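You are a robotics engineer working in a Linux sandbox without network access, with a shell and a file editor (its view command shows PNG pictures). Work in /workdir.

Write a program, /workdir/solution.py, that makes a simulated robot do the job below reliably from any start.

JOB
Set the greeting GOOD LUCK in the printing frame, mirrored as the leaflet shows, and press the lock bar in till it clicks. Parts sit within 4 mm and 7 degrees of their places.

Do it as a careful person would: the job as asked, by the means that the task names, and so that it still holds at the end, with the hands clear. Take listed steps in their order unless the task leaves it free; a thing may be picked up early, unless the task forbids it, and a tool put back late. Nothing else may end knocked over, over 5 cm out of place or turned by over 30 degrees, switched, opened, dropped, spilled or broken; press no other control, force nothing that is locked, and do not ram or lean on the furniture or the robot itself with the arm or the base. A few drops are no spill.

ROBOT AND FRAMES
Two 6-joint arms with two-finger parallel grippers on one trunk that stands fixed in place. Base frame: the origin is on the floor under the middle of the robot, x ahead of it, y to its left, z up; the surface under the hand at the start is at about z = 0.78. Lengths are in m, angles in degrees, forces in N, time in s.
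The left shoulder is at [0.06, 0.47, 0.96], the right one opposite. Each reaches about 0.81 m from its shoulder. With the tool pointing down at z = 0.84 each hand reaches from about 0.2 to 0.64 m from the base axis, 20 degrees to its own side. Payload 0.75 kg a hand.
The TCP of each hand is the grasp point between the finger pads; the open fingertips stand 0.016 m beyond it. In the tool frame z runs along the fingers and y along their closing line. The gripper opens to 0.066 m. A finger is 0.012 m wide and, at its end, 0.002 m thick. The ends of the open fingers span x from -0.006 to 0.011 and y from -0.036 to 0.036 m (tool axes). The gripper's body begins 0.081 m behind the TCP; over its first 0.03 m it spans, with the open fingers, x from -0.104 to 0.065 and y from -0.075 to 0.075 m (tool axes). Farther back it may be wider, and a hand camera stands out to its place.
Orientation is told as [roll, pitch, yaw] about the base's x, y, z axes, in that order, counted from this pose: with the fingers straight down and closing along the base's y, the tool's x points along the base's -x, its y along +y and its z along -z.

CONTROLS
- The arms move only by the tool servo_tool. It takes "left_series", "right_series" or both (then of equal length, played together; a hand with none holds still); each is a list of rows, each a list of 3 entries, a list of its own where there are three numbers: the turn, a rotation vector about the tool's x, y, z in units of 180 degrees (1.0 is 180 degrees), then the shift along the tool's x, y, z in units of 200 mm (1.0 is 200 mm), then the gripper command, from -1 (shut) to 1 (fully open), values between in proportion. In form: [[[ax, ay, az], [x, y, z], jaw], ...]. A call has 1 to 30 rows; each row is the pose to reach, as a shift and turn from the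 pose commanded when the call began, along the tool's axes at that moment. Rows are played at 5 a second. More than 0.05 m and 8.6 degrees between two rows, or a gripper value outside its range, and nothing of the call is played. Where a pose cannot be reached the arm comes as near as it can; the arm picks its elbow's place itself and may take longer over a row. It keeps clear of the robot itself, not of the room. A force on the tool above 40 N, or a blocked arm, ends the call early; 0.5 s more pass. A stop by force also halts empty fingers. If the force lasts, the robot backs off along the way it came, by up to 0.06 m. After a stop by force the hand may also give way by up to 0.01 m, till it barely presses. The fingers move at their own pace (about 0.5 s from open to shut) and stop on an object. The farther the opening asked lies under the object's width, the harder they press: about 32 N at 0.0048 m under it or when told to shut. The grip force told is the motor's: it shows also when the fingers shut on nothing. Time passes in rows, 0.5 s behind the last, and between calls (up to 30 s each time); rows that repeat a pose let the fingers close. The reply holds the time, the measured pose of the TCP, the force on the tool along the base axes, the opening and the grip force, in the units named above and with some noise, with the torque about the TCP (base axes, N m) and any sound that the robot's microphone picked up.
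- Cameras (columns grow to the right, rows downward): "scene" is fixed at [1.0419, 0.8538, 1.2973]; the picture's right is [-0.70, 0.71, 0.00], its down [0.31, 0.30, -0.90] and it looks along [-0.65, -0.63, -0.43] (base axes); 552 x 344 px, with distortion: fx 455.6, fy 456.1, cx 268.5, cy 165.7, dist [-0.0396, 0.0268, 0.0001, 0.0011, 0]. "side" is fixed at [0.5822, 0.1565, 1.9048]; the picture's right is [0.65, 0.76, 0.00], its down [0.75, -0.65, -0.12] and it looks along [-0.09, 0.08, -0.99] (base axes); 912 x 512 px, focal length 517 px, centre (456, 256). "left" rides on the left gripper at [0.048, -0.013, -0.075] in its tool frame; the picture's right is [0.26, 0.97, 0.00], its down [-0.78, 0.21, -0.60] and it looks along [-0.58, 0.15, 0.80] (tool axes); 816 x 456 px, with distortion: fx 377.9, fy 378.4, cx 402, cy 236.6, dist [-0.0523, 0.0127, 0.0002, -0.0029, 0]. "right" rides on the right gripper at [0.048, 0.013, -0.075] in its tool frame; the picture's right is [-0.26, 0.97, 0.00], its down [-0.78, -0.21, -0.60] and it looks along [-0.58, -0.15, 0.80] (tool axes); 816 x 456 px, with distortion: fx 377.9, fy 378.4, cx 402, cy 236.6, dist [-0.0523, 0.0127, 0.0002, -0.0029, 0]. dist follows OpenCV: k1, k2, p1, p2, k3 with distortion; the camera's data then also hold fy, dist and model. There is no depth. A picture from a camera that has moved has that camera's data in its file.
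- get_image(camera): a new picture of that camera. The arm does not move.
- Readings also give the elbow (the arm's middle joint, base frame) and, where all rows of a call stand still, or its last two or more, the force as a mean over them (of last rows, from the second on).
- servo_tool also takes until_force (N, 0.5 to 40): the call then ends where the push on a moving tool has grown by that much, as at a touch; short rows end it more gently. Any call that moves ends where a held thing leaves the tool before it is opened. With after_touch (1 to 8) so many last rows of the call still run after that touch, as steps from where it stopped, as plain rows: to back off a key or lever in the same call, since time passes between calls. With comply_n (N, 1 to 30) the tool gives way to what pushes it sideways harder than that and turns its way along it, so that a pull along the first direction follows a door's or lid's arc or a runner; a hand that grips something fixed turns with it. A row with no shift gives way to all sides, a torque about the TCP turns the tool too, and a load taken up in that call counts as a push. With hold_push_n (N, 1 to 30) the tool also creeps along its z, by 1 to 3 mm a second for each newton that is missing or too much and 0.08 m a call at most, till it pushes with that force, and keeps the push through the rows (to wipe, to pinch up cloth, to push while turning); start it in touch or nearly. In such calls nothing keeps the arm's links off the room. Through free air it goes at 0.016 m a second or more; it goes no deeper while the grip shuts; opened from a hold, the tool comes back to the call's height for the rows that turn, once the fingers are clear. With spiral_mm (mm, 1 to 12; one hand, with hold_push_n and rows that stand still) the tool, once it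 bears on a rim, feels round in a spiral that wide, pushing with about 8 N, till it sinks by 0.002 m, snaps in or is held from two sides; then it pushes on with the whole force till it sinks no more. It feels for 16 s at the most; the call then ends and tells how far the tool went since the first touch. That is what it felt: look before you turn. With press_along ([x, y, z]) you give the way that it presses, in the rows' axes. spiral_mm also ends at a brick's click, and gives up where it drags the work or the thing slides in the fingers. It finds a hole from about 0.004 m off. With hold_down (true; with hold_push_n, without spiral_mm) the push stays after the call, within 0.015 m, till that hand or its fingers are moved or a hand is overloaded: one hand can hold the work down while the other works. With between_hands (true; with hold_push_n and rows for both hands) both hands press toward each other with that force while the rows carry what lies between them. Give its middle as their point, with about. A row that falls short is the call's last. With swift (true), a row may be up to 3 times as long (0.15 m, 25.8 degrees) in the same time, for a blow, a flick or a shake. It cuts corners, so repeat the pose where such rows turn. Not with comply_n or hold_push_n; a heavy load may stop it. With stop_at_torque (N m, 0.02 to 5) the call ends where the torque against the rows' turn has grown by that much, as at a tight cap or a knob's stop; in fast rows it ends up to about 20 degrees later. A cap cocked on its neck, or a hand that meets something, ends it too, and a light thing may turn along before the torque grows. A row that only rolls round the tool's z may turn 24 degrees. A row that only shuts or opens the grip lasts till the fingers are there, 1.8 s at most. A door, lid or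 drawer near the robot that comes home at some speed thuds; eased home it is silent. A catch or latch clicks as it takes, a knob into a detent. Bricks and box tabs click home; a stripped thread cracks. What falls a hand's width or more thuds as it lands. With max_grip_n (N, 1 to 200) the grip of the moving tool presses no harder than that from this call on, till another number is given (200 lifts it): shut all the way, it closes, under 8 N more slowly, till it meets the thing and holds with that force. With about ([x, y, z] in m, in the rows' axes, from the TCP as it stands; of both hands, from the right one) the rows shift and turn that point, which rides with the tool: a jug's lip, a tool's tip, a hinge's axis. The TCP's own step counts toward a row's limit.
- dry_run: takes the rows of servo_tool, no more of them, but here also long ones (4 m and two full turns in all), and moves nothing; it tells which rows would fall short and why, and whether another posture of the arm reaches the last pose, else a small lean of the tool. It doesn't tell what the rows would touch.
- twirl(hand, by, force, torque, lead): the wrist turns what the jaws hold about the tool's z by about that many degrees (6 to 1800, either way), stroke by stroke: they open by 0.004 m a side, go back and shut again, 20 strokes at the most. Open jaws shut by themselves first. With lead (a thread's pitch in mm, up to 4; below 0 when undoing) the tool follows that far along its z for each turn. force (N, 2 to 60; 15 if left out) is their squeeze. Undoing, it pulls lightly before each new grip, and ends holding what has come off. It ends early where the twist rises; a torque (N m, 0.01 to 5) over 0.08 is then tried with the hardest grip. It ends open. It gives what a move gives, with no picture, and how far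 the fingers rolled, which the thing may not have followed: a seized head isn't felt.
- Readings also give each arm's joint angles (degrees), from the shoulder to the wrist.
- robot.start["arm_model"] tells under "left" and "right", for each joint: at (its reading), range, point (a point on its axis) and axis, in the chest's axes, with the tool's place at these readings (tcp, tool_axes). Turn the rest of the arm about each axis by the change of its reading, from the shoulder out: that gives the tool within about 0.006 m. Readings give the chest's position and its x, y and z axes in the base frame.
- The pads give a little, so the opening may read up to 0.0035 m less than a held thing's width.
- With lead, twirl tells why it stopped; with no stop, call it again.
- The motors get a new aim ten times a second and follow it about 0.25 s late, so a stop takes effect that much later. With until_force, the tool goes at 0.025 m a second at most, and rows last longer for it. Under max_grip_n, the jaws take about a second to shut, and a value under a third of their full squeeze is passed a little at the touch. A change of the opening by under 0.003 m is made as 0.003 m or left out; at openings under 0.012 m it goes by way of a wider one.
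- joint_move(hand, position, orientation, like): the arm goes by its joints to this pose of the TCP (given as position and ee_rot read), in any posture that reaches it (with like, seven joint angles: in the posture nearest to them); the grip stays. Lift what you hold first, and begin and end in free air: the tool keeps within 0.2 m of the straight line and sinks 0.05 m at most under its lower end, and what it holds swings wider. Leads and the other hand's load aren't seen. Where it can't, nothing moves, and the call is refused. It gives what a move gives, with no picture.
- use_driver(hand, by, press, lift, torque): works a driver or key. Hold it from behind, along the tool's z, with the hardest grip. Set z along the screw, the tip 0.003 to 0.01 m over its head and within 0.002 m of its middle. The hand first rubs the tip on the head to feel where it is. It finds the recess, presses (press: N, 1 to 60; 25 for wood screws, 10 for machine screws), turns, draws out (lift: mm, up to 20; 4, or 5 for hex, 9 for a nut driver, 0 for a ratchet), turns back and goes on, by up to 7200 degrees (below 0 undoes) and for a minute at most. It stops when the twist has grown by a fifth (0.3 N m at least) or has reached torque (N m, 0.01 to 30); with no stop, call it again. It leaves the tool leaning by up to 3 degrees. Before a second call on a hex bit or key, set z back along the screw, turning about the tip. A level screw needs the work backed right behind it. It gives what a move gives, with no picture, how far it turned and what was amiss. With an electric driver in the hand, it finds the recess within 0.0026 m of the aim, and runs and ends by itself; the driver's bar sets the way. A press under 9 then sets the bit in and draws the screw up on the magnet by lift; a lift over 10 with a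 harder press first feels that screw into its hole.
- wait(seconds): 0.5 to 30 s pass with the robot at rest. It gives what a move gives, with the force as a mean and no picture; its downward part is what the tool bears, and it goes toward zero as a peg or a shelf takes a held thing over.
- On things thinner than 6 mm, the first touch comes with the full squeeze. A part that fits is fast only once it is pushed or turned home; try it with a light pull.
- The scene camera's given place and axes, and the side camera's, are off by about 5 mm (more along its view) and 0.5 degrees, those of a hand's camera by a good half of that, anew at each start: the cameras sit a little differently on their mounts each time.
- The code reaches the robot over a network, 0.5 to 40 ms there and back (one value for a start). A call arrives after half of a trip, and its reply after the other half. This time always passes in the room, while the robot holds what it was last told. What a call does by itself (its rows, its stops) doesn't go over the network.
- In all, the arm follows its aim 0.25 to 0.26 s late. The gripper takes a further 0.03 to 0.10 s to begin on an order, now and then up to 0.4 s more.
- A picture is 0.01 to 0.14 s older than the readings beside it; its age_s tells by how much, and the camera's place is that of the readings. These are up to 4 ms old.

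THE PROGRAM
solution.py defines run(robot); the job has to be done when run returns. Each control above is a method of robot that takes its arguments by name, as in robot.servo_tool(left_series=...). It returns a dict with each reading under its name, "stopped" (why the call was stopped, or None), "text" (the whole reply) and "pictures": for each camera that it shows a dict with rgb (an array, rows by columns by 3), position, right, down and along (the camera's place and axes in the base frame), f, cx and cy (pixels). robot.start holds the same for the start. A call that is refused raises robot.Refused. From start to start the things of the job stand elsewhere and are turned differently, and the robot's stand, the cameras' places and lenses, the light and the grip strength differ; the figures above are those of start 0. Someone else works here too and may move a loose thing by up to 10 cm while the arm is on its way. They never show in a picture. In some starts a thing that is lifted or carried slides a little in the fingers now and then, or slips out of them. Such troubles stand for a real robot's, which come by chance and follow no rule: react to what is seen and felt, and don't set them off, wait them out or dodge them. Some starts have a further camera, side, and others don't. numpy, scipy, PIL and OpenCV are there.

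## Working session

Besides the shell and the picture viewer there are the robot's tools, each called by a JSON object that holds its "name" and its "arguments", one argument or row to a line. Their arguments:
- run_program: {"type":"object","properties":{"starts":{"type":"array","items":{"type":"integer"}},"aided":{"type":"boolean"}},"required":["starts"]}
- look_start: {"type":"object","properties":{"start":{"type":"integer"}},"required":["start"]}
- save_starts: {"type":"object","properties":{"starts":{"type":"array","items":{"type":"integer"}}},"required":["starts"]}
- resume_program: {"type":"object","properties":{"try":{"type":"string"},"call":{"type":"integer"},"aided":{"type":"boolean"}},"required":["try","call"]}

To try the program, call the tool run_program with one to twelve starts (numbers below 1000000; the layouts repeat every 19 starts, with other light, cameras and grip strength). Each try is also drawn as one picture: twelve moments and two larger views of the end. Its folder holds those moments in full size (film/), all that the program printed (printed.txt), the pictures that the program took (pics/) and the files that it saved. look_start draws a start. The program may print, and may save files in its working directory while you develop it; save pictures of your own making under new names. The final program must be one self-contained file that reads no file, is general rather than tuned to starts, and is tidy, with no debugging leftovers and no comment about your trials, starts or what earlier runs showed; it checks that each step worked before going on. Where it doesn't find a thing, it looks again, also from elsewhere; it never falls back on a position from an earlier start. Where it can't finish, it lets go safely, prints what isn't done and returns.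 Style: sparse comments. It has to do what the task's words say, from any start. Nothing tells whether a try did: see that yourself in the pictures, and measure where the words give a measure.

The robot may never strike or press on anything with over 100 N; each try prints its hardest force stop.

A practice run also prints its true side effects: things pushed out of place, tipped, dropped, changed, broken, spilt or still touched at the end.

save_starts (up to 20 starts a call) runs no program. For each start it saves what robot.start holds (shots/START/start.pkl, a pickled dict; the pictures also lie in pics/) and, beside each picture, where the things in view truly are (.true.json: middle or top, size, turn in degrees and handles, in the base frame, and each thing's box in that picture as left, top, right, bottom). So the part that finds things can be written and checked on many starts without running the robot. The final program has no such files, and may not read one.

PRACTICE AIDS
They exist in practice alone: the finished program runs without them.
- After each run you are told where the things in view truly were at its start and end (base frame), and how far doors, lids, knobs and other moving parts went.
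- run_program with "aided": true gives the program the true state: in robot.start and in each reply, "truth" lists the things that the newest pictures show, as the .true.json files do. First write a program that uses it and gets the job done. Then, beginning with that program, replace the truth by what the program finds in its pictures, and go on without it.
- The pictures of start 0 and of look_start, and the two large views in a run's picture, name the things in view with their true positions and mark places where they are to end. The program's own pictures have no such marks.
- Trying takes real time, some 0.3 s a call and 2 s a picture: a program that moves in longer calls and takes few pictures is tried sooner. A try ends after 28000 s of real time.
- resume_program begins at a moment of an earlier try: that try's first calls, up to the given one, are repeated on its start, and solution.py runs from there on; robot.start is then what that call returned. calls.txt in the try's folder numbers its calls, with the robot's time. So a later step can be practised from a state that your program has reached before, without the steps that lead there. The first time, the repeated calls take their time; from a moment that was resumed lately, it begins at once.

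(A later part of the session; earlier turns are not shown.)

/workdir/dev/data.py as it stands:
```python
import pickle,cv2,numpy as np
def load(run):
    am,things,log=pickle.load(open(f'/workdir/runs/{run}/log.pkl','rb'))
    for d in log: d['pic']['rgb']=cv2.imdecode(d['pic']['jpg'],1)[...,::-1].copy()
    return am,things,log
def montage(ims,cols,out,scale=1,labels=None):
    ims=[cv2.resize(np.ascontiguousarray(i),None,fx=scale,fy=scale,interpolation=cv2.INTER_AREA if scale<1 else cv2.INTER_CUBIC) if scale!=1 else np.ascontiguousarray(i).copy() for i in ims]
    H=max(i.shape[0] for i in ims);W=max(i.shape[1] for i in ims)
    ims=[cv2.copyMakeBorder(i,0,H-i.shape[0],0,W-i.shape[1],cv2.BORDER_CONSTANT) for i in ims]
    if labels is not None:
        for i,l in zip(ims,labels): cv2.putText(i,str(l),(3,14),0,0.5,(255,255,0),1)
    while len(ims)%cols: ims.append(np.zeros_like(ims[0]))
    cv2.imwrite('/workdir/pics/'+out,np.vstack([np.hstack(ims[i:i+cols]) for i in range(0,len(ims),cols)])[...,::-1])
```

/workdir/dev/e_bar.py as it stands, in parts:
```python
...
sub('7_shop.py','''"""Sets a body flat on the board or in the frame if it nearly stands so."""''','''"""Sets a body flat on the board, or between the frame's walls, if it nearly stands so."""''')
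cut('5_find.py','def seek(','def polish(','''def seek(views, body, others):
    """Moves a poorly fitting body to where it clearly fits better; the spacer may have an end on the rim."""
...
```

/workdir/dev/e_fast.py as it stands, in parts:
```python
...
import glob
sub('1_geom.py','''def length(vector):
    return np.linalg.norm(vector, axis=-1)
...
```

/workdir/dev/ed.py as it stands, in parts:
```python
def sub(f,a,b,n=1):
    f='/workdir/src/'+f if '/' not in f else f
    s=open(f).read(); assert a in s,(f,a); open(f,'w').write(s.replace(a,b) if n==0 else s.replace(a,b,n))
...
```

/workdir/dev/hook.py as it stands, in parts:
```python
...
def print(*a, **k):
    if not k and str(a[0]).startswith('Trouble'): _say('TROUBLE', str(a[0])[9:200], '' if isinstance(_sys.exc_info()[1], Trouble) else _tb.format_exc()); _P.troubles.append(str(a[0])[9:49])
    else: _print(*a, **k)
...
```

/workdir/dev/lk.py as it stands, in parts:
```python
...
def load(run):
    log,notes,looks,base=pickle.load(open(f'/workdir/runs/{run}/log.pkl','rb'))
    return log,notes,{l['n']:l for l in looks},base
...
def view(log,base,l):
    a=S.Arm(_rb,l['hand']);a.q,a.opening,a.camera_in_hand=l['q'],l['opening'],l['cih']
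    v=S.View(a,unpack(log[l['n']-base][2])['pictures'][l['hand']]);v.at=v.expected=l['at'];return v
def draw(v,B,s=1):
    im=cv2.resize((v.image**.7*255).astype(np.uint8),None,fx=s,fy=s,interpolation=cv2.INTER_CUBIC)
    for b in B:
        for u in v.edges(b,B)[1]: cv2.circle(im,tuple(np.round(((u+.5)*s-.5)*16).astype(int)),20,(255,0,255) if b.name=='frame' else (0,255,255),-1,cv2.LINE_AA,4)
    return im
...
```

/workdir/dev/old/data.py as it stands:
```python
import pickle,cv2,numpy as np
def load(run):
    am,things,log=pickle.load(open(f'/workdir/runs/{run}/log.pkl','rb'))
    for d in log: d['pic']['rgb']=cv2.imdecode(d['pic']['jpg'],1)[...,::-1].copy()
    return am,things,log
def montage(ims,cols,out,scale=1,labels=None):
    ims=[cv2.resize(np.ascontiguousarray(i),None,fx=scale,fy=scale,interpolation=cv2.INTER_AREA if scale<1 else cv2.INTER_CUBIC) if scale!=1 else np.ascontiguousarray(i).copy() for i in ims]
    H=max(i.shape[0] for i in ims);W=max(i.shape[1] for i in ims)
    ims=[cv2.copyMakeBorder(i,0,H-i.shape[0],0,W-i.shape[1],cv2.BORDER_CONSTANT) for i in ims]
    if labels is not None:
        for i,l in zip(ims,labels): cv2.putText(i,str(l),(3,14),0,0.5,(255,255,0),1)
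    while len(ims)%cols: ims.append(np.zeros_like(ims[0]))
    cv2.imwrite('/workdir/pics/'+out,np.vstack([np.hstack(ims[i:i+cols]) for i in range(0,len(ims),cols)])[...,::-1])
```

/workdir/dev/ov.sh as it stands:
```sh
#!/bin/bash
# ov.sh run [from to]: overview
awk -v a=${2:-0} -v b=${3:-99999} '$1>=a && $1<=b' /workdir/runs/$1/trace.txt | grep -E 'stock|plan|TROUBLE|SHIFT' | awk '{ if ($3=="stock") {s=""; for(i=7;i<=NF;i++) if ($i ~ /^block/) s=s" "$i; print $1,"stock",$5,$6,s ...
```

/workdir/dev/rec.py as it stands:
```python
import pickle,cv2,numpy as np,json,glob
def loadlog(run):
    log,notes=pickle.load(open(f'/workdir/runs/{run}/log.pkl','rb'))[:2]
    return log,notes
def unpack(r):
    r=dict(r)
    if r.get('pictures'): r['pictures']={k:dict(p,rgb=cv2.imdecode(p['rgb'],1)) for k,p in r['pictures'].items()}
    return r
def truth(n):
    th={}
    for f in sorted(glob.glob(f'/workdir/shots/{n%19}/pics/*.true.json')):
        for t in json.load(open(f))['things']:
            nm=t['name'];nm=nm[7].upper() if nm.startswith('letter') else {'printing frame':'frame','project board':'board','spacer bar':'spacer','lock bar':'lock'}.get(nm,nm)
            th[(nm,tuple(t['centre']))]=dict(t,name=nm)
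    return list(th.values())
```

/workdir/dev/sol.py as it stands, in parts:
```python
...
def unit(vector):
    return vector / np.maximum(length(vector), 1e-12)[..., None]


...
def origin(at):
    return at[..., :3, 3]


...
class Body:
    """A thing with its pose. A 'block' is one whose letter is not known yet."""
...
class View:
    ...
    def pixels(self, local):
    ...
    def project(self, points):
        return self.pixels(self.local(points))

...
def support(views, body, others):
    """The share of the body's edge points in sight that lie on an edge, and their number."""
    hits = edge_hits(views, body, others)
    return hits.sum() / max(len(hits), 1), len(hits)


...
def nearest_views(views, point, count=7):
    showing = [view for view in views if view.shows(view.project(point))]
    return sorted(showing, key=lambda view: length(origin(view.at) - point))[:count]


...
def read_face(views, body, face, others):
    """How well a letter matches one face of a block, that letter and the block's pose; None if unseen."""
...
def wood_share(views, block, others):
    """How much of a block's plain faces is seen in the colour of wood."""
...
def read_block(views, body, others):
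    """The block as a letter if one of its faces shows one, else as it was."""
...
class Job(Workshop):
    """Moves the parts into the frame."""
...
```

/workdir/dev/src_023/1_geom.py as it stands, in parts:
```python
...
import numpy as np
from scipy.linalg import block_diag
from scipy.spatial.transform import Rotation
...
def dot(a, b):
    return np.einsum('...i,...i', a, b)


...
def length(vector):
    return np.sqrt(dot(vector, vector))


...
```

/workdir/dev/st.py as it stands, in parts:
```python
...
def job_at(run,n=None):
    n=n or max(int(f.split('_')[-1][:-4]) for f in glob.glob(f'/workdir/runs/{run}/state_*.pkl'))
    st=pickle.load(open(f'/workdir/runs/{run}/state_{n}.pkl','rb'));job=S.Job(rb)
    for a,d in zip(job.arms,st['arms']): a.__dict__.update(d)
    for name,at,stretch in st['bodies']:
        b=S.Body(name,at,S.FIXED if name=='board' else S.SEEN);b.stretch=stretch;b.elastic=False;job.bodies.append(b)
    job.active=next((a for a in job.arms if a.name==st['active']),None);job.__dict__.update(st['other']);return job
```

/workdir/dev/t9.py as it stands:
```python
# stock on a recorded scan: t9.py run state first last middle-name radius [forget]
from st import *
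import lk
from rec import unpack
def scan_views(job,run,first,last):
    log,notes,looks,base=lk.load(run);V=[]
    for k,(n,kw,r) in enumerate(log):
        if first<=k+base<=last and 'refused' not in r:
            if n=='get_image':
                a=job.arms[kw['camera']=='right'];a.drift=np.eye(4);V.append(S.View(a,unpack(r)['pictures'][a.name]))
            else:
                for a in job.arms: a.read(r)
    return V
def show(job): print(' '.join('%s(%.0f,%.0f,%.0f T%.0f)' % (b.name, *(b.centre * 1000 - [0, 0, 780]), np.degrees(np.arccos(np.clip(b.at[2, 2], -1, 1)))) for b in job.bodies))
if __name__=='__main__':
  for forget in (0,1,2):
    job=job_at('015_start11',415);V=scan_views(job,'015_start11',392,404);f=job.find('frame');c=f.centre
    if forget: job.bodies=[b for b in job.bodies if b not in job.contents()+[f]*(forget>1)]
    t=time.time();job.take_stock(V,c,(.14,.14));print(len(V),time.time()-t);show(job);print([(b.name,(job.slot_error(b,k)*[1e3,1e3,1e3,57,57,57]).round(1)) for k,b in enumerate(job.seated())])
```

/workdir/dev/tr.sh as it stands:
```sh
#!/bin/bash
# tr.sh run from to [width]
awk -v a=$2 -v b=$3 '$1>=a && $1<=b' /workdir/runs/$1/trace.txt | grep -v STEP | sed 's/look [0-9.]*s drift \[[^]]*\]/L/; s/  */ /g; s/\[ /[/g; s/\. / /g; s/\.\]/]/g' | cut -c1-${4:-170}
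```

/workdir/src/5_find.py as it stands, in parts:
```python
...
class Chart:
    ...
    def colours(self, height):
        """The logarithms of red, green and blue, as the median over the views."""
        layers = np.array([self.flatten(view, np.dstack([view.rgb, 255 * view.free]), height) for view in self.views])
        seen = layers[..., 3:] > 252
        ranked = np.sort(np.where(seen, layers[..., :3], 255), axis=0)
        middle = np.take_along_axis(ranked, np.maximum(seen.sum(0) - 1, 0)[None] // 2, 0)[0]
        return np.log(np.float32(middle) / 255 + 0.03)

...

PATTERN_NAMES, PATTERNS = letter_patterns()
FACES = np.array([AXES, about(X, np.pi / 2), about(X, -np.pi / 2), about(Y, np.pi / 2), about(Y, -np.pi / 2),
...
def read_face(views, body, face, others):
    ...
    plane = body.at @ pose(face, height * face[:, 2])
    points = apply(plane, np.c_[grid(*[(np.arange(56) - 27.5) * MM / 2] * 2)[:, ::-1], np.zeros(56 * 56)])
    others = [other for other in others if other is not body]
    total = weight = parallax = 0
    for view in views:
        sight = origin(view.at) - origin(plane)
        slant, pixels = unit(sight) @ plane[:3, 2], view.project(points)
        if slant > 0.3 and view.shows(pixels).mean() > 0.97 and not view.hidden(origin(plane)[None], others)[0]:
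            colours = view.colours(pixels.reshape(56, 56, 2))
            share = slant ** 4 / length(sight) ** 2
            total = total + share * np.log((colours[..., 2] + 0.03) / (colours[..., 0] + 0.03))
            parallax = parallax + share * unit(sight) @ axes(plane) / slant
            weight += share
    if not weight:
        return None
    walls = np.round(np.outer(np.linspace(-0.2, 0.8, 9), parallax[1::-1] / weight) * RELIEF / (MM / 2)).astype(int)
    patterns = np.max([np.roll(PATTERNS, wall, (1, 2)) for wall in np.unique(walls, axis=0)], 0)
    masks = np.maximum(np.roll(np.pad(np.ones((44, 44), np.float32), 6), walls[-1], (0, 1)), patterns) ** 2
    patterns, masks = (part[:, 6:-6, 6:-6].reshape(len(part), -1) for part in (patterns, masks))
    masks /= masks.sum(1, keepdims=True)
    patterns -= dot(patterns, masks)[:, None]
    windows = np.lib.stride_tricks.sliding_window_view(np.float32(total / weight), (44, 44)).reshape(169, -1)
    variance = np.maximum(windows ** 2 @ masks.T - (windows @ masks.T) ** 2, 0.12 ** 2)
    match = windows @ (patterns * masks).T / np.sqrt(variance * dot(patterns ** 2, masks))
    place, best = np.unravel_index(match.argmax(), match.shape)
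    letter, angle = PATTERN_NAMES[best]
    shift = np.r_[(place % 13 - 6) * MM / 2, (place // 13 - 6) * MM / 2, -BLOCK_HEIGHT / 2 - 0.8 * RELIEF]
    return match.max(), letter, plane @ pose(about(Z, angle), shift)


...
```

View /workdir/pics/m.png

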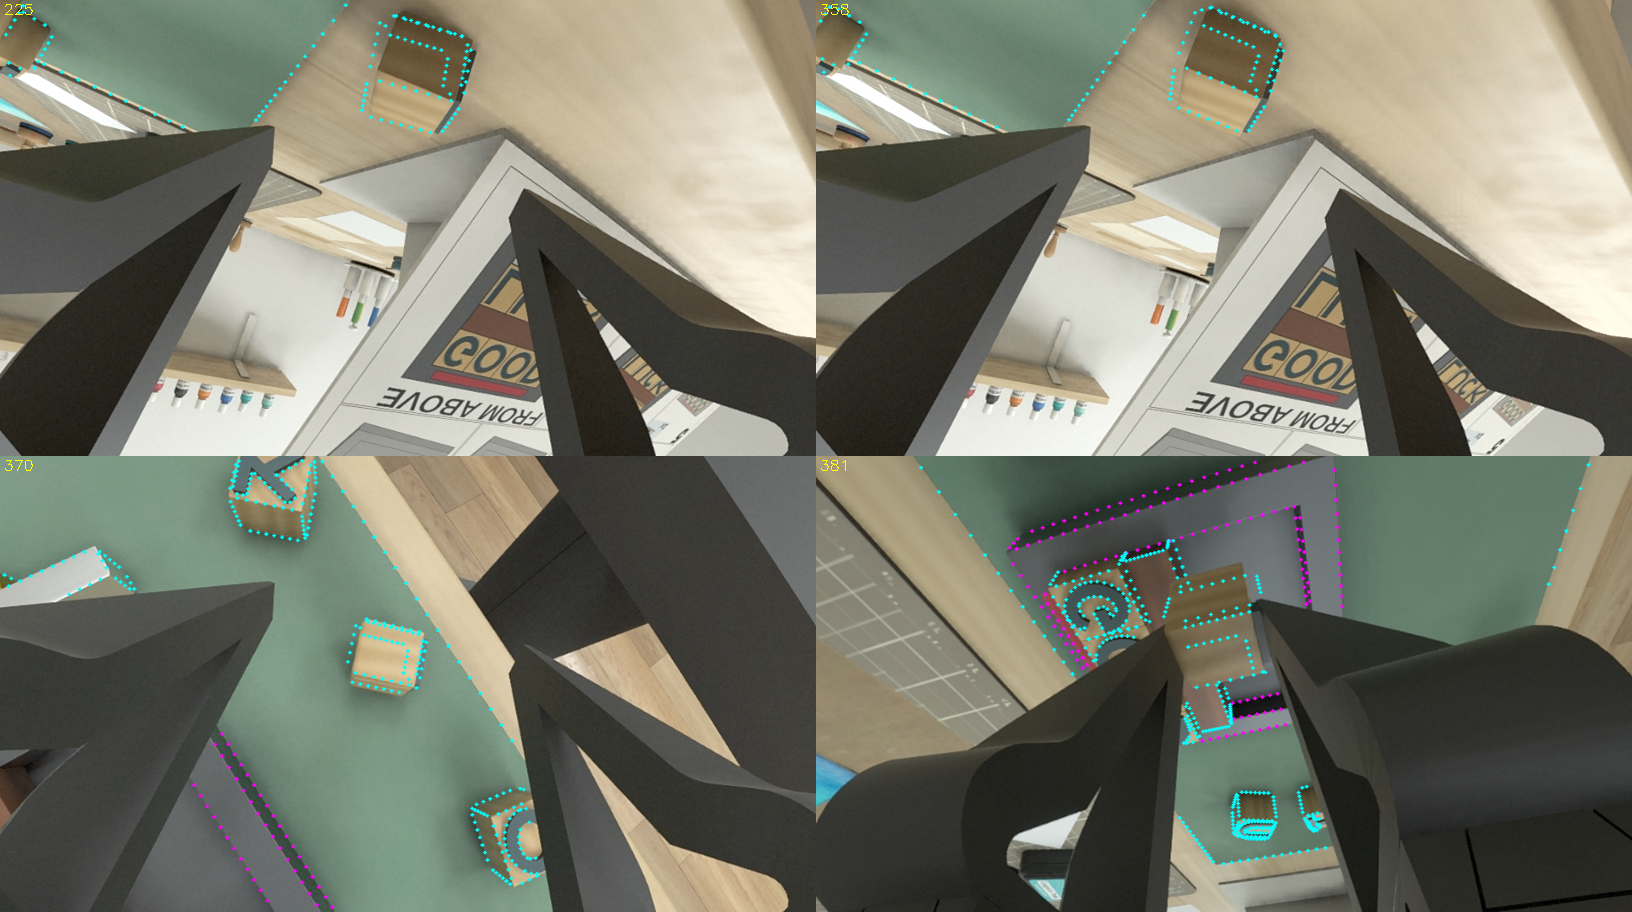

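```bash
cd /workdir/dev; ./tr.sh 025_start148 224 347 200 | grep -v ' line \| grip ' | cut -c1-150; OMP_NUM_THREADS=1 python3 - <<'E'
import lk
log,notes,looks,base=lk.load('025_start148');print([n for n in looks if 224<n<335])
E
```

```text
 226 486 L | spacer [0.7 0 0.3 0.1 0.1 0.2] s0.96/50 | slot [0.1 -1 0.3 0.1 -0.1 0.3]
 226 486 plan 0.0s L left axis 1 lean 8 -> 8 [420.4 245.2 799.6] -> [468.6 74.7 804.4] SLOT
 228 494 L | L [-0.2 -0.1 -0.1 -0 0 0.3] s0.98/64
 234 503 L | frame [0.4 -0.3 -0.1 -0 -0 -0 ] s1.00/147 | held [-0.1 0.2 0.3 0.1 -0.4 -0.1] s0.92/52 | slot [-1.6 -1.5 35.6 0.1 0.2 0.1]
 239 509 L | held [0.3 -0.1 -0.1 0.1 0.7 0.1] s0.90/52 | slot [-1.9 -3 2.4 0.3 -0.8 0 ]
 244 515 L | fr [1.3 5 2.5] | L [2.3 1 0 -0 0.1 1.7] s1.00/55 | slot [-0.6 -8.6 0 0 0 -0.7]
 245 517 plan 0.1s U left axis 1 lean 8 -> 8 [325 66.8 799.5] -> [461.3 55.1 804.3] SLOT
 247 520 L | U [0.7 -1.1 -0.1 0 0 0.3] s0.84/79
 254 535 L | frame [-0.5 0.2 -0 -0 0 0 ] s0.98/61 | held [-0.7 0.1 1.2 -0 -0.4 0 ] s0.85/74 | slot [-3.4 -5.6 36.2 -0.3 -0.1 -0.3]
 259 542 L | held [-0.1 0 0.4 -0.1 0.4 -0.2] s0.92/75 | slot [-3.5 -2.6 5 0.1 0.2 -0.1]
 264 548 L | U [1.5 -1 -0.1 0 -0 -0.2] s0.94/82 | slot [-0.4 -1.4 -0.1 -0 -0 0 ]
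 264 548 plan 0.0s C left axis 1 lean 8 -> 8 [376.6 88.2 799.5] -> [457.6 32.8 804.4] SLOT
 266 554 L | fr [1 -0.7 0.1] | C [1.1 0.5 0 -0 -0.1 0.6] s1.00/67
 273 566 L | frame [-0.4 -0.7 -0 0 0 -0.2] s0.99/91 | held [0 0 0.2 -0.1 -0.4 -0.1] s0.96/56 | slot [-2.6 -4.9 37.6 0 0.1 0.3]
 277 572 L | held [0 0 -0 0 -0.1 -0 ] s1.00/56 | slot [-1.8 -2.3 1.2 0.3 -0.4 0 ]
 282 579 L | C [2.8 -2.1 0.2 -0.1 -0 -1.1] s1.00/67 | slot [-1.7 -3.7 0.2 0 0.1 -1.4]
 282 579 plan 0.0s K right axis 1 lean 15 -> 15 [502.8 -120.8 799.5] -> [455.3 10.6 804.3] SLOT
 285 589 L | K [-0.8 -0.2 -0.1 -0 0 0.3] s1.00/61
 291 598 L | frame [-0.2 -0.3 0.1 -0 0 0.1] s0.98/50 | held [-0.2 -0.1 -0 -0 0.2 0.1] s0.97/69 | slot [-3.9 -3.3 37.6 0.1 -0.5 0 ]
 297 607 L | held [0.2 0 -0.2 0 0.3 0.1] s0.90/63 | slot [0.1 -3.6 6.3 0.1 -0.2 0.1]
 302 613 L | K [-0.2 -0.6 0.2 0 -0 -0.7] s1.00/75 | slot [-0.8 -0.7 0.1 -0 -0.1 -0.8]
 303 615 plan 3.9s lock left axis 2 lean 1 -> 1 [467.2 195.5 797.9] -> [460.5 159.6 797.9] stage
 306 628 L | fr [-0.9 1.1 -0.4] | lock [0 0.5 -0 -0 0 -0.4] s0.96/52
 313 641 L | fr [1 -0.3 0.2] | held [-0.4 -0.1 0.3 0 -0 0 ] s0.79/47
 319 648 L | lock [0.2 -0 -0.2 1 -2.2 -0.2] s0.88/58
 319 648 plan 0.8s L left axis 1 lean 7 -> 8 [470.6 76.5 804.3] -> [360.9 138 799.5] stage
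 321 652 L | L [0.2 0.5 0.1 0 0 2.4] s0.96/57 | slot [-0.1 -8.7 0.1 -0 -0 0 ]
 328 669 L | held [0 0 2.8 0.1 -1.1 0 ] s0.96/57
 334 676 L | L [-0.7 -0.3 -0 0 0 0.2] s1.00/62
 347 720 stock 11s 5 @448,43,70 board(392,39,4 T0) frame(448,43,14 T0) Q(329,191,19 T0) T(394,191,20 T0) P(464,-174,19 T0) G(422,80,25 T0) O(420,57,25
 347 720 TROUBLE there is no way to move the C 
 347 720 RECOVER [[461.6 32.3 804.9]]
[226, 228, 234, 239, 244, 247, 254, 259, 264, 266, 273, 277, 282, 285, 291, 297, 302, 306, 313, 319, 321, 328, 334]
```

```bash
cd /workdir/dev; ./tr.sh 025_start148 234 245 200 | cut -c1-170; ./tr.sh 025_start148 347 353 300; OMP_NUM_THREADS=1 python3 lk.py 025_start148 239 244 302 321
```

```text
 234 503 L | frame [0.4 -0.3 -0.1 -0 -0 -0 ] s1.00/147 | held [-0.1 0.2 0.3 0.1 -0.4 -0.1] s0.92/52 | slot [-1.6 -1.5 35.6 0.1 0.2 0.1]
 235 505 line 9 uv [-1.2 -0.7 -3.1 -0.1 0 -0.2] F [-1 -0 -0]
 236 506 line 3 uv [1.8 0.1 -0.5 0.2 -0.2 0.1] F [-9 -13 -1]
 237 507 line 2 uv [-1.5 -1.3 2.8 -0.6 0.2 0.1] F [-11 -13 -2]
 238 509 line 25 uv [0.9 1.2 -3.1 0.2 -0.2 0.1] F [9 10 1]
 239 509 L | held [0.3 -0.1 -0.1 0.1 0.7 0.1] s0.90/52 | slot [-1.9 -3 2.4 0.3 -0.8 0 ]
 240 512 line 7 uv [-0.4 -1.1 0.1 -0.1 0.1 0 ] F [-12 -14 -2]
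 241 512 grip 28.7 -> 28.3 F 0
 242 514 line 32 uv [-0.2 -0.1 2.2 -0.1 0 0.1] F [-0 0 -3]
 243 515 grip 66.0 -> 66.0 F 0
 244 515 L | fr [1.3 5 2.5] | L [2.3 1 0 -0 0.1 1.7] s1.00/55 | slot [-0.6 -8.6 0 0 0 -0.7]
 245 517 plan 0.1s U left axis 1 lean 8 -> 8 [325 66.8 799.5] -> [461.3 55.1 804.3] SLOT
 347 720 stock 11s 5 @448,43,70 board(392,39,4 T0) frame(448,43,14 T0) Q(329,191,19 T0) T(394,191,20 T0) P(464,-174,19 T0) G(422,80,25 T0) O(420,57,25 T0) O(417,34,25 T0) D(414,12,25 T0) spacer(439,44,22 T0) U(461,55,25 T0) C(462,32,25 T0) K(456,9,25 T0) lock(463,159,18 T90) L(361,138,19 T0)
 347 720 TROUBLE there is no way to move the C 
 347 720 RECOVER [[461.6 32.3 804.9]]
 348 726 line 0 [0.5 -0.9 -0.7 -0 -0.2 -0.1] F [-5 6 -1]
 351 738 TROUBLE the left arm fell short 
 351 738 RECOVER []
 352 739 line 0 [1.1 0.9 11.3 -0.5 -0.6 0 ] F [1 -1 -1]
 353 739 TROUBLE there is no way to move the C 
 353 739 RECOVER [[461.6 32.3 804.9]]
```

View /workdir/pics/m.png

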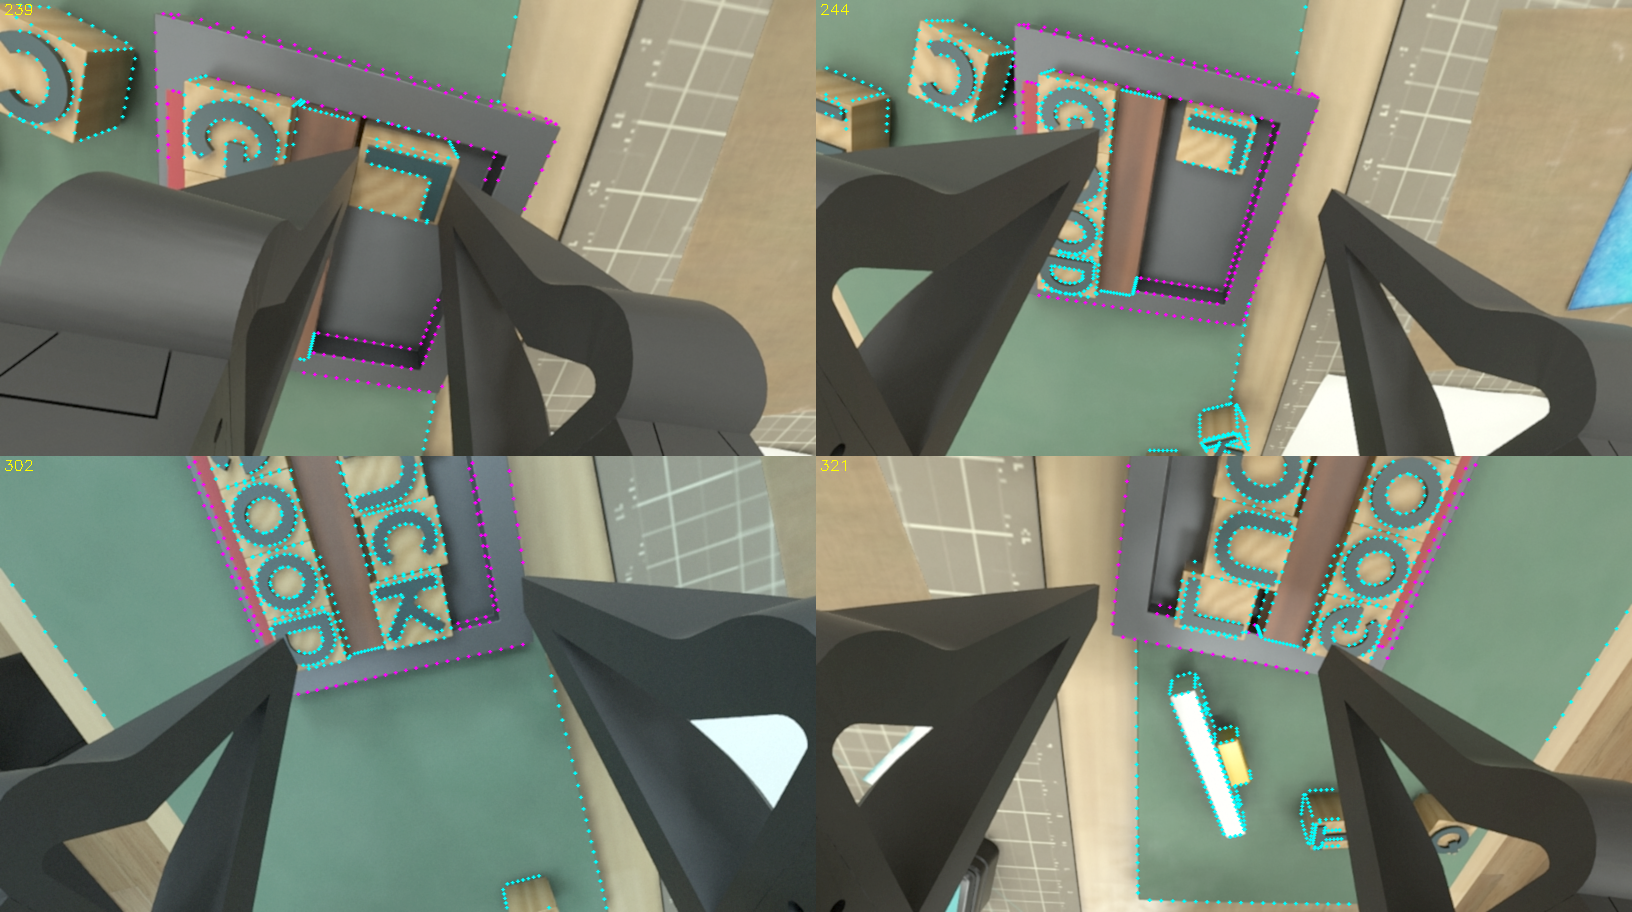

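```bash
cd /workdir/dev; cat t42.py; cat t48.py; ls rb | head -50; for r in 025_start136 024_start132 025_start143; do ./ov.sh $r | grep -B1 -A2 ' L ' | cut -c1-110 | head -24; echo; done
```

```text
# t42.py run n1 n2 ... : what read_face says in these scans
from scans import *
from data import montage
import cv2
run=sys.argv[1];ims=[];lab=[]
tr={int(l.split()[0]):l for l in open(f'/workdir/runs/{run}/trace.txt') if ' stock ' in l}
rf=S.read_face;L=[]
def read_face(views,body,face,others):
    r=rf(views,body,face,others)
    if r and r[0]>.3:
        n=body.at[:3,:3]@face[:,2];sl=max(S.unit(S.origin(v.at)-body.centre-.012*n)@n for v in views)
        L.append('%s>%s %.2f/%.2f'%(body.name[0],r[1],r[0],sl))
    return r
S.read_face=read_face
for n in map(int,sys.argv[2:]):
    job,V,c,size,T=setup(run,n,5)
    x,y=map(float,re.search(r'@(-?\d+),(-?\d+)',tr[n]).groups());c=np.r_[x,y,795]/1000
    job.bodies=[b for b in job.bodies if S.length(b.centre[:2]-c[:2])>.015 or b.name=='board']
    job.take_stock(V,c,(.08,.08));b=min(job.bodies,key=lambda b:S.length(b.centre-c));print(n,b.name,(b.half*2000).round(1),L);L.clear()
# new read_block against the cached old results
import sys,pickle,glob,numpy as np
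import sol as S
res={}
for f in glob.glob('res_*.pkl'): res.update(pickle.load(open(f,'rb')))
def final(t): return t[-1] if t and t[-1][4] and t[-1][2]>.75 and t[-1][3]>.55 else None
n=0
for f in sys.argv[1:]:
    V,calls,T=pickle.load(open(f,'rb'));out=[]
    for v in V: v.rgb=v.__dict__.pop("image")
    for k,(at,st,oth) in enumerate(calls):
        b=S.Body('block',at);b.stretch=st;others=[]
        for nm,a,s in oth: x=S.Body(nm,a);x.stretch=s;others.append(x)
        r=S.read_block(V,b,others);o=final(res[f,k][2]['old']);n+=r is not b
        if (o[0] if o else 'block')!=r.name:
            t=T and min(T,key=lambda t:np.linalg.norm(t['centre']-r.centre))
            out.append('%s>%s%s'%(o[0]+'u'*int(o[5][2,2]>.7) if o else '-','-' if r is b else r.name+'u'*int(r.at[2,2]>.7)+'%.0f'%(100*S.support(V,r,others)[0]),'(%s%d)'%(t['name'],np.linalg.norm(t['centre']-r.centre)*1e3) if t else ''))
    if out: print(f[3:-4].replace('start',''),*out,end=' | ')
print(n)
016_start19_114.pkl
016_start19_141.pkl
016_start19_166.pkl
016_start19_176.pkl
016_start19_199.pkl
016_start21_111.pkl
016_start21_121.pkl
016_start21_145.pkl
016_start21_196.pkl
016_start21_220.pkl
016_start21_271.pkl
016_start21_561.pkl
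016_start21_606.pkl
016_start21_658.pkl
016_start21_86.pkl
016_start27_126.pkl
016_start29_156.pkl
016_start29_180.pkl
016_start33_209.pkl
016_start33_221.pkl
016_start35_236.pkl
016_start35_261.pkl
017_start38_131.pkl
017_start38_156.pkl
017_start38_189.pkl
017_start39_142.pkl
017_start39_153.pkl
017_start46_161.pkl
017_start46_172.pkl
017_start48_155.pkl
017_start48_167.pkl
017_start48_179.pkl
017_start52_249.pkl
017_start52_277.pkl
017_start54_158.pkl
017_start54_171.pkl
017_start54_184.pkl
017_start54_197.pkl
017_start54_210.pkl
017_start54_223.pkl
017_start54_236.pkl
017_start54_275.pkl
017_start54_314.pkl
018_start41_179.pkl
018_start41_192.pkl
018_start41_205.pkl
018_start41_218.pkl
018_start41_231.pkl
018_start41_244.pkl
018_start41_257.pkl
172 spacer left a1 8 -> 8 [379 93 796] -> [472 66 801] SLOT
202 L left a1 1 -> 1 [317 162 789] -> [373 141 798] stage
217 L left a1 45 -> 45 [373 141 798] -> [373 141 799] stage
232 TROUBLE the L is not where it was
247 stock 5 @372,141,120 block(586,24,12
247 L left a1 8 -> 8 [372 141 799] -> [459 27 804] SLOT
250 TROUBLE the L is not where it was
264 stock 5 @372,141,120 block(586,24,12
264 L left a1 8 -> 8 [372 141 799] -> [459 27 804] SLOT
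274 TROUBLE the L has slipped in the fingers
299 stock 5 @464,64,120 block(586,24,12
299 L left a1 8 -> 8 [371 82 799] -> [459 27 804] SLOT
302 TROUBLE the L is not where it was
315 stock 5 @372,83,120 block(586,24,12 block(375,83,20
326 stock 5 @375,83,40 block(586,24,12 block(372,83,20
--
350 stock 5 @372,141,40 block(586,24,12
350 L left a1 1 -> 1 [370 140 799 ] -> [373 131 798] stage
367 L left a1 45 -> 45 [373 131 798] -> [373 141 799] stage
383 L left a1 8 -> 8 [373 141 799] -> [459 27 804] SLOT
412 stock 5 @586,25,40 block(585,23,10
413 block left a0 46 -> 47 [584 22 790] -> [416 250 801] stage

204 stock 5 @488,273,40 
204 L left a0 2 -> 1 [488 273 793] -> [430 244 801] stage
206 TROUBLE the L is not where it was
220 stock 5 @488,273,120 block(578,366,18
220 L left a0 2 -> 1 [488 273 792] -> [430 244 801] stage
236 L left a0 44 -> 45 [428 245 802 ] -> [400 195 799] stage
253 L left a1 1 -> 1 [397 194 799] -> [363 98 804] SLOT
269 U left a1 1 -> 1 [420 308 799] -> [384 95 804] SLOT
286 C left a0 22 -> 23 [330 340 799] -> [350 185 799] stage

278 spacer left a1 1 -> 1 [267 270 796] -> [409 63 801] SLOT
305 L left a1 1 -> 1 [406 194 799] -> [404 104 804] SLOT
307 TROUBLE the L is not where it was
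320 stock 5 @407,195,120 
320 L left a1 15 -> 15 [421 265 799] -> [404 104 804] SLOT
339 U left a1 1 -> 1 [312 130 799] -> [417 86 804] SLOT
355 C left a1 1 -> 1 [451 229 799] -> [430 68 804] SLOT
```

```bash
cd /workdir/dev; export OMP_NUM_THREADS=1; cat > t52.py <<'E'
# replay a survey and keep its views, bodies: t52.py run -> sv/run.pkl
import sys,pickle,os,numpy as np
import sol as S
from rec import unpack
def survey(run):
    log=pickle.load(open(f'/workdir/runs/{run}/log.pkl','rb'))[0]
    first=min(int(f.split('_')[-1][:-4]) for f in os.listdir(f'/workdir/runs/{run}') if f.startswith('state_'))
    log=[c for c in log[:first+1] if c[0]!='wait']
    class R:
        Refused=Exception
        def __init__(s): s.start=unpack(log[0][2]);s.k=0
        def wait(s,**k): pass
        def __getattr__(s,name):
            def call(**kw):
                s.k+=1;assert log[s.k][0]==name;return unpack(log[s.k][2])
            return call
    job=S.Job(R());got=[]
    job.take_stock=lambda *a:got.append(a)
    job.survey(0)
    for a in job.arms: a.robot=a.reply=None
    job.robot=None;del job.take_stock
    return job,got[0]
if __name__=='__main__':
    os.makedirs('sv',exist_ok=True)
    for run in sys.argv[1:]: pickle.dump(survey(run),open(f'sv/{run}.pkl','wb'))
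E
python3 t52.py 025_start134 & python3 t52.py 025_start136; wait; cat > t53.py <<'E'
# faces of the L as the survey saw it
from t9 import *
from data import montage
import cv2,os
ims=[];lab=[]
for run in sys.argv[1:]:
    job,(V,c,size)=pickle.load(open(f'sv/{run}.pkl','rb'))
    first=min(int(f.split('_')[-1][:-4]) for f in os.listdir(f'/workdir/runs/{run}') if f.startswith('state_'))
    B=job_at(run,first).bodies;b=next(x for x in B if x.name=='L');near=S.nearest_views(V,b.centre)
    print(run,b.centre*1000,b.at[:3,:3].round(2).tolist(),S.read_face(V,b,S.AXES,B)[:2],S.support(near,b,B),S.wood_share(near,b,B))
    for v in near:
        p=v.project(b.centre);im=lk.draw(v,[b],4);raw=lk.draw(v,[],4)
        crop=lambda im:cv2.getRectSubPix(im,(220,220),tuple(map(float,p*4)))
        ims.append(np.vstack([crop(raw),crop(im)]));lab.append('%.2f s%.2f'%(S.unit(S.origin(v.at)-b.centre)@b.at[:3,2],S.support([v],b,B)[0]))
    while len(ims)%7: ims.append(ims[-1]*0);lab.append('')
montage(ims,7,'m.png',1,lab)
E
python3 t53.py 025_start134 025_start136
```

```text
025_start134 [328.8 276.6 789.5] [[0.06, 0.37, -0.93], [-0.12, -0.92, -0.38], [-0.99, 0.13, -0.01]] (np.float32(0.7482739), 'L') (np.float64(0.7412670501956233), 270) 1.0
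025_start136 [318.  162.1 789.7] [[-0.02, 0.44, 0.9], [0.01, 0.9, -0.44], [-1.0, 0.01, -0.02]] (np.float32(0.8457947), 'L') (np.float64(0.873585821390152), 250) 1.0
```

View /workdir/pics/m.png

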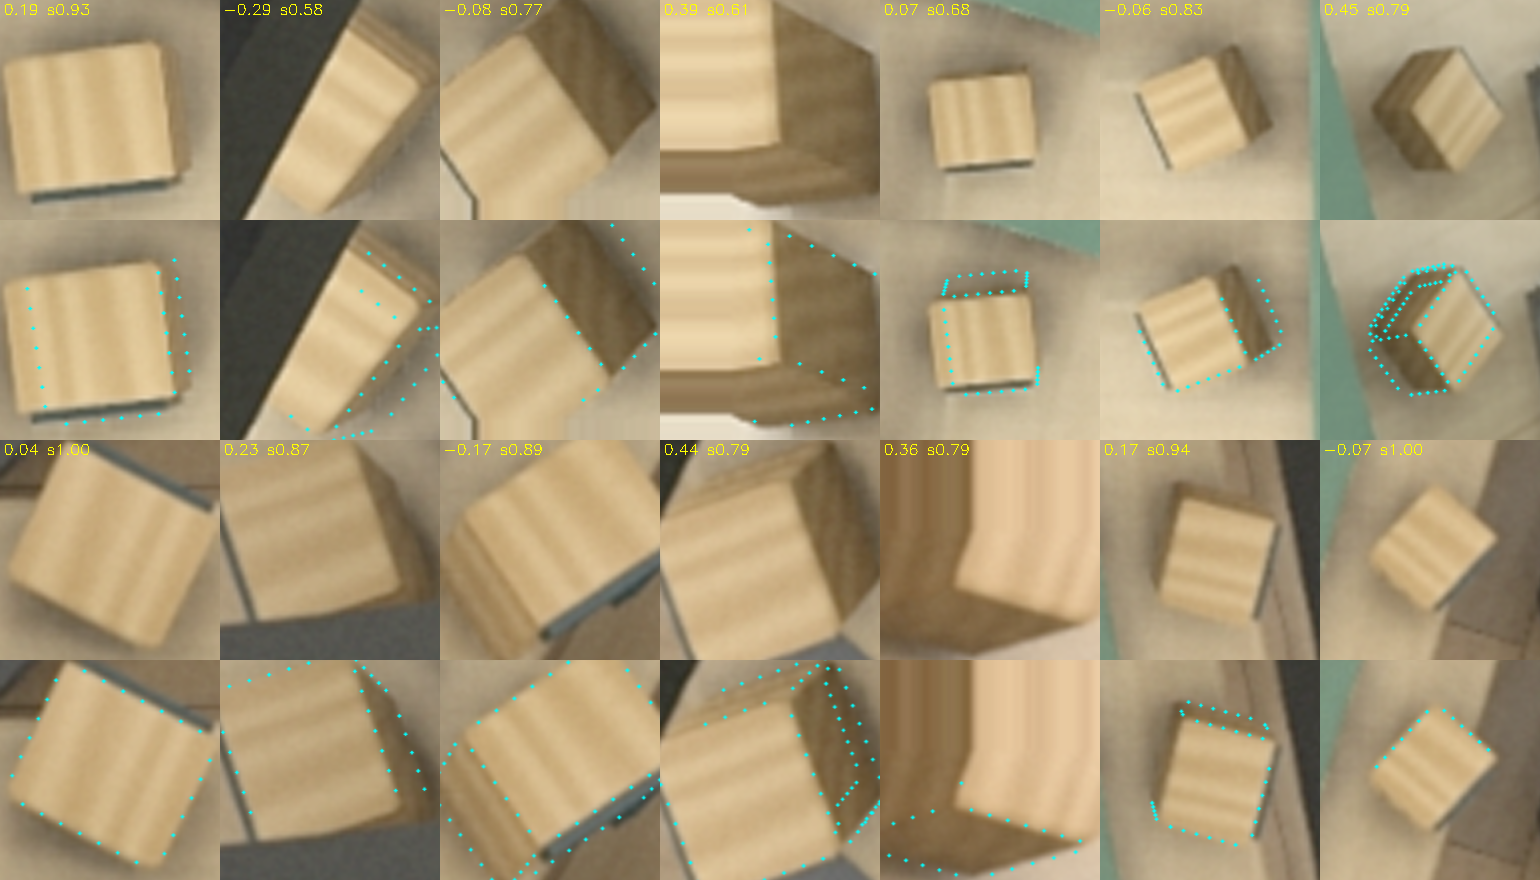

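```bash
cd /workdir/dev; export OMP_NUM_THREADS=1; python3 - <<'E'
from ed import *
sub('5_find.py',"""            colours = view.colours(pixels.reshape(56, 56, 2))
            share = slant ** 4 / length(sight) ** 2
            total = total + share * np.log((colours[..., 2] + 0.03) / (colours[..., 0] + 0.03))
""","""            share = slant ** 4 / length(sight) ** 2
            total = total + share * np.log(view.colours(pixels.reshape(56, 56, 2)) + 0.03)
""")
sub('5_find.py',"""    windows = np.lib.stride_tricks.sliding_window_view(np.float32(total / weight), (44, 44)).reshape(169, -1)
    variance = np.maximum(windows ** 2 @ masks.T - (windows @ masks.T) ** 2, 0.12 ** 2)
    match = windows @ (patterns * masks).T / np.sqrt(variance * dot(patterns ** 2, masks))
    place, best = np.unravel_index(match.argmax(), match.shape)
""","""    red, _, blue = np.float32(total / weight).transpose(2, 0, 1)
    tint, shade = (sliding_window_view(cue, (44, 44)).reshape(169, -1) for cue in (blue - red, -red))
    variance, power = np.maximum(tint ** 2 @ masks.T - (tint @ masks.T) ** 2, 0.12 ** 2), dot(patterns ** 2, masks)
    match = tint @ (patterns * masks).T / np.sqrt(variance * power)
    dark = shade @ (patterns * masks).T / power
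    place, best = np.unravel_index(match.argmax(), match.shape)
    DBG.append((dark[place, best], (tint @ (patterns * masks).T / power)[place, best]))
""")
sub('5_find.py',"PATTERN_NAMES, PATTERNS =","DBG = []\nPATTERN_NAMES, PATTERNS =")
sub('1_geom.py',"from scipy.linalg","from numpy.lib.stride_tricks import sliding_window_view\nfrom scipy.linalg")
E
cd ..; ./build.sh; cd dev; cat > t54.py <<'E'
# darkness of the strokes for the letters that the surveys accepted
from scans import *
import t52
for run in sys.argv[1:]:
    if not os.path.exists(f'sv/{run}.pkl'):
        try: pickle.dump(t52.survey(run),open(f'sv/{run}.pkl','wb'))
        except Exception as e: print(run,'no replay');continue
    job,(V,c,size)=pickle.load(open(f'sv/{run}.pkl','rb'))
    first=min(int(f.split('_')[-1][:-4]) for f in os.listdir(f'/workdir/runs/{run}') if f.startswith('state_'))
    B=job_at(run,first).bodies;out=[];up=[]
    for b in B:
        if b.name in S.LETTERS:
            r=S.read_face(V,b,S.AXES,B)
            if not r: out.append(b.name+' unseen');continue
            sl=max(S.unit(S.origin(v.at)-b.centre-.012*b.at[:3,2])@b.at[:3,2] for v in S.nearest_views(V,b.centre,30))
            if b.at[2,2]>.7: up.append(S.DBG[-1][0])
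            else: out.append('%s m%.2f d%.2f t%.2f sl%.2f'%(b.name,r[0],*S.DBG[-1],sl))
    print(run[4:],'up %.2f-%.2f'%(min(up),max(up)),*out,sep=' | ',flush=True)
E
ls ../runs | grep '^02[2345]' | while read r; do [ -f ../runs/$r/log.pkl ] && echo $r; done | xargs -P2 -n19 python3 t54.py 2>&1 | sort
```

```text
2285 solution.py
start112 | up 0.86-1.16
start113 | up 0.79-1.00
start114 | up 0.78-1.03
start115 | up 0.82-1.01
start116 | up 0.85-1.15
start117 | up 0.81-1.06
start118 | up 0.86-0.98
start119 | up 0.90-1.13
start120 | up 0.86-1.01
start121 | up 0.86-1.06
start122 | up 0.85-1.08
start123 | up 0.76-1.02
start124 | up 0.86-0.95
start125 | up 0.86-1.07
start126 | up 0.82-0.99
start127 | up 0.80-0.89
start128 | up 0.84-1.00
start129 | up 0.79-1.04
start130 | up 0.80-1.12
start131 | up 0.88-1.20
start132 | up 0.79-1.02
start133 | up 0.87-1.01
start134 | up 0.87-0.99 | L m0.75 d-0.21 t0.28 sl0.43
start135 | up 0.84-1.06
start136 | up 0.83-0.94 | L m0.85 d-0.02 t0.25 sl0.41
start137 | up 0.78-0.91
start138 | up 0.88-1.13
start139 | up 0.83-0.93
start140 | up 0.85-1.02
start141 | up 0.80-1.01
start142 | up 0.76-0.98
start143 | up 0.85-0.95
start144 | up 0.82-1.09
start145 | up 0.80-0.99
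start146 | up 0.84-0.99
start147 | up 0.82-1.02
start148 | up 0.77-1.01
start149 | up 0.82-1.06
```

```bash
cd /workdir/dev; export OMP_NUM_THREADS=1; cat > t55.py <<'E'
# darkness of the accepted readings in the cached scans
import sys,pickle,glob,numpy as np
import sol as S
out=[]
for f in sys.argv[1:]:
    V,calls,T=pickle.load(open(f,'rb'))
    for v in V: v.rgb=v.__dict__.pop("image")
    for k,(at,st,oth) in enumerate(calls):
        b=S.Body('block',at);b.stretch=st;others=[]
        for nm,a,s in oth: x=S.Body(nm,a);x.stretch=s;others.append(x)
        r=S.read_block(V,b,others)
        if r is not b:
            m=S.read_face(V,r,S.AXES,others);t=T and min(T,key=lambda t:np.linalg.norm(t['centre']-r.centre))
            print('%.2f t%.2f m%.2f'%(*S.DBG[-1],m[0]),r.name,'up' if r.at[2,2]>.7 else 'side',f[3:-4],t['name'] if t else '',flush=True)
E
ls rb/*.pkl | xargs -P2 -n40 python3 t55.py > dark.txt 2>&1; wc -l dark.txt; grep -c side dark.txt; sort -n dark.txt | head -24
```

```text
162 dark.txt
103
-0.40 t0.29 m0.94 L side 018_start41_192 L
-0.37 t0.31 m0.89 L side 017_start54_236 U
-0.36 t0.30 m0.88 L side 017_start54_197 U
-0.36 t0.31 m0.89 L side 017_start54_184 U
-0.32 t0.31 m0.88 L side 017_start54_223 U
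-0.29 t0.31 m0.95 L side 018_start41_257 L
-0.28 t0.32 m0.95 L side 018_start41_231 L
-0.25 t0.29 m0.92 L side 018_start41_257 L
-0.25 t0.30 m0.93 L side 018_start41_205 L
-0.25 t0.31 m0.94 L side 018_start41_231 L
-0.24 t0.32 m0.91 L side 018_start41_218 L
-0.22 t0.29 m0.91 L side 018_start41_179 L
-0.22 t0.32 m0.94 L side 018_start41_335 L
-0.20 t0.34 m0.88 L side 017_start54_210 U
-0.03 t0.26 m0.93 L side 016_start21_86 G
0.06 t0.57 m0.88 L side 021_start106_246 
0.31 t0.41 m0.88 L side 017_start46_172 D
0.40 t0.50 m0.81 L up 018_start45_208 T
0.43 t0.53 m0.92 L side 021_start106_128 
0.47 t0.52 m0.84 G side 021_start101_82 
0.47 t0.65 m0.83 D side 022_start114_1495 
0.47 t0.65 m0.83 D side 022_start114_1495 
0.51 t0.51 m0.85 G side 018_start44_76 G
0.51 t0.68 m0.87 C side 017_start52_277 C
```

```bash
cd /workdir/dev; sort -n dark.txt | grep ' L ' | tail -n +17 | cut -c1-48 | paste - - ; echo; sort -n dark.txt | grep -v ' L \(up\|side\)' | head -24 | cut -c1-48 | paste - -; awk '$7!="" && $4!=$7' dark.txt | sort -n | tail -6
```

```text
0.31 t0.41 m0.88 L side 017_start46_172 D	0.40 t0.50 m0.81 L up 018_start45_208 T
0.43 t0.53 m0.92 L side 021_start106_128 	0.77 t0.62 m0.92 L up 017_start38_189 L
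0.77 t0.62 m0.92 L up 017_start38_189 L	0.85 t0.63 m0.93 L up 016_start19_114 L
0.86 t0.68 m0.93 L side 022_start113_186 	0.87 t0.61 m0.92 L side 017_start39_142 L
0.87 t0.66 m0.92 L side 021_start75_206 	0.88 t0.51 m0.80 L side 022_start117_291 
0.88 t0.63 m0.93 L side 022_start115_152 	0.91 t0.59 m0.93 L side 022_start117_291 
0.91 t0.68 m0.95 L up 016_start21_606 L	0.95 t0.70 m0.93 L up 022_start116_305 
1.00 t0.80 m0.88 L side 018_start45_219 L	1.05 t0.67 m0.91 L side 022_start117_229 
1.08 t0.83 m0.88 L side 021_start75_253 	1.13 t0.77 m0.94 L side 019_start60_246 L

0.47 t0.52 m0.84 G side 021_start101_82 	0.47 t0.65 m0.83 D side 022_start114_1495 
0.47 t0.65 m0.83 D side 022_start114_1495 	0.51 t0.51 m0.85 G side 018_start44_76 G
0.51 t0.68 m0.87 C side 017_start52_277 C	0.51 t0.69 m0.88 C side 017_start52_277 C
0.52 t0.53 m0.77 D side 017_start48_155 D	0.55 t0.50 m0.83 G side 022_start120_82 
0.56 t0.49 m0.81 O up 021_start106_184 	0.57 t0.55 m0.75 D side 021_start105_182 
0.59 t0.44 m0.83 O side 020_start108_95 	0.59 t0.74 m0.90 C side 021_start109_295 
0.65 t0.44 m0.75 U up 018_start43_102 U	0.65 t0.49 m0.79 D side 016_start19_166 D
0.66 t0.50 m0.87 G up 021_start106_215 	0.68 t0.47 m0.87 O side 019_start51_93 O
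0.70 t0.73 m0.85 D side 022_start114_895 	0.71 t0.54 m0.81 O side 021_start105_268 
0.71 t0.73 m0.84 D side 022_start114_895 	0.71 t0.75 m0.84 D side 022_start114_1212 
0.72 t0.75 m0.84 D side 022_start114_1212 	0.73 t0.64 m0.90 Q up 022_start117_291 
0.74 t0.51 m0.86 U side 021_start111_245 	0.74 t0.56 m0.83 D side 017_start46_161 O
0.31 t0.41 m0.88 L side 017_start46_172 D
0.40 t0.50 m0.81 L up 018_start45_208 T
0.74 t0.56 m0.83 D side 017_start46_161 O
0.74 t0.56 m0.83 D side 017_start46_161 O
0.84 t0.55 m0.78 O side 016_start29_180 D
0.87 t0.55 m0.78 O side 016_start29_180 D
```

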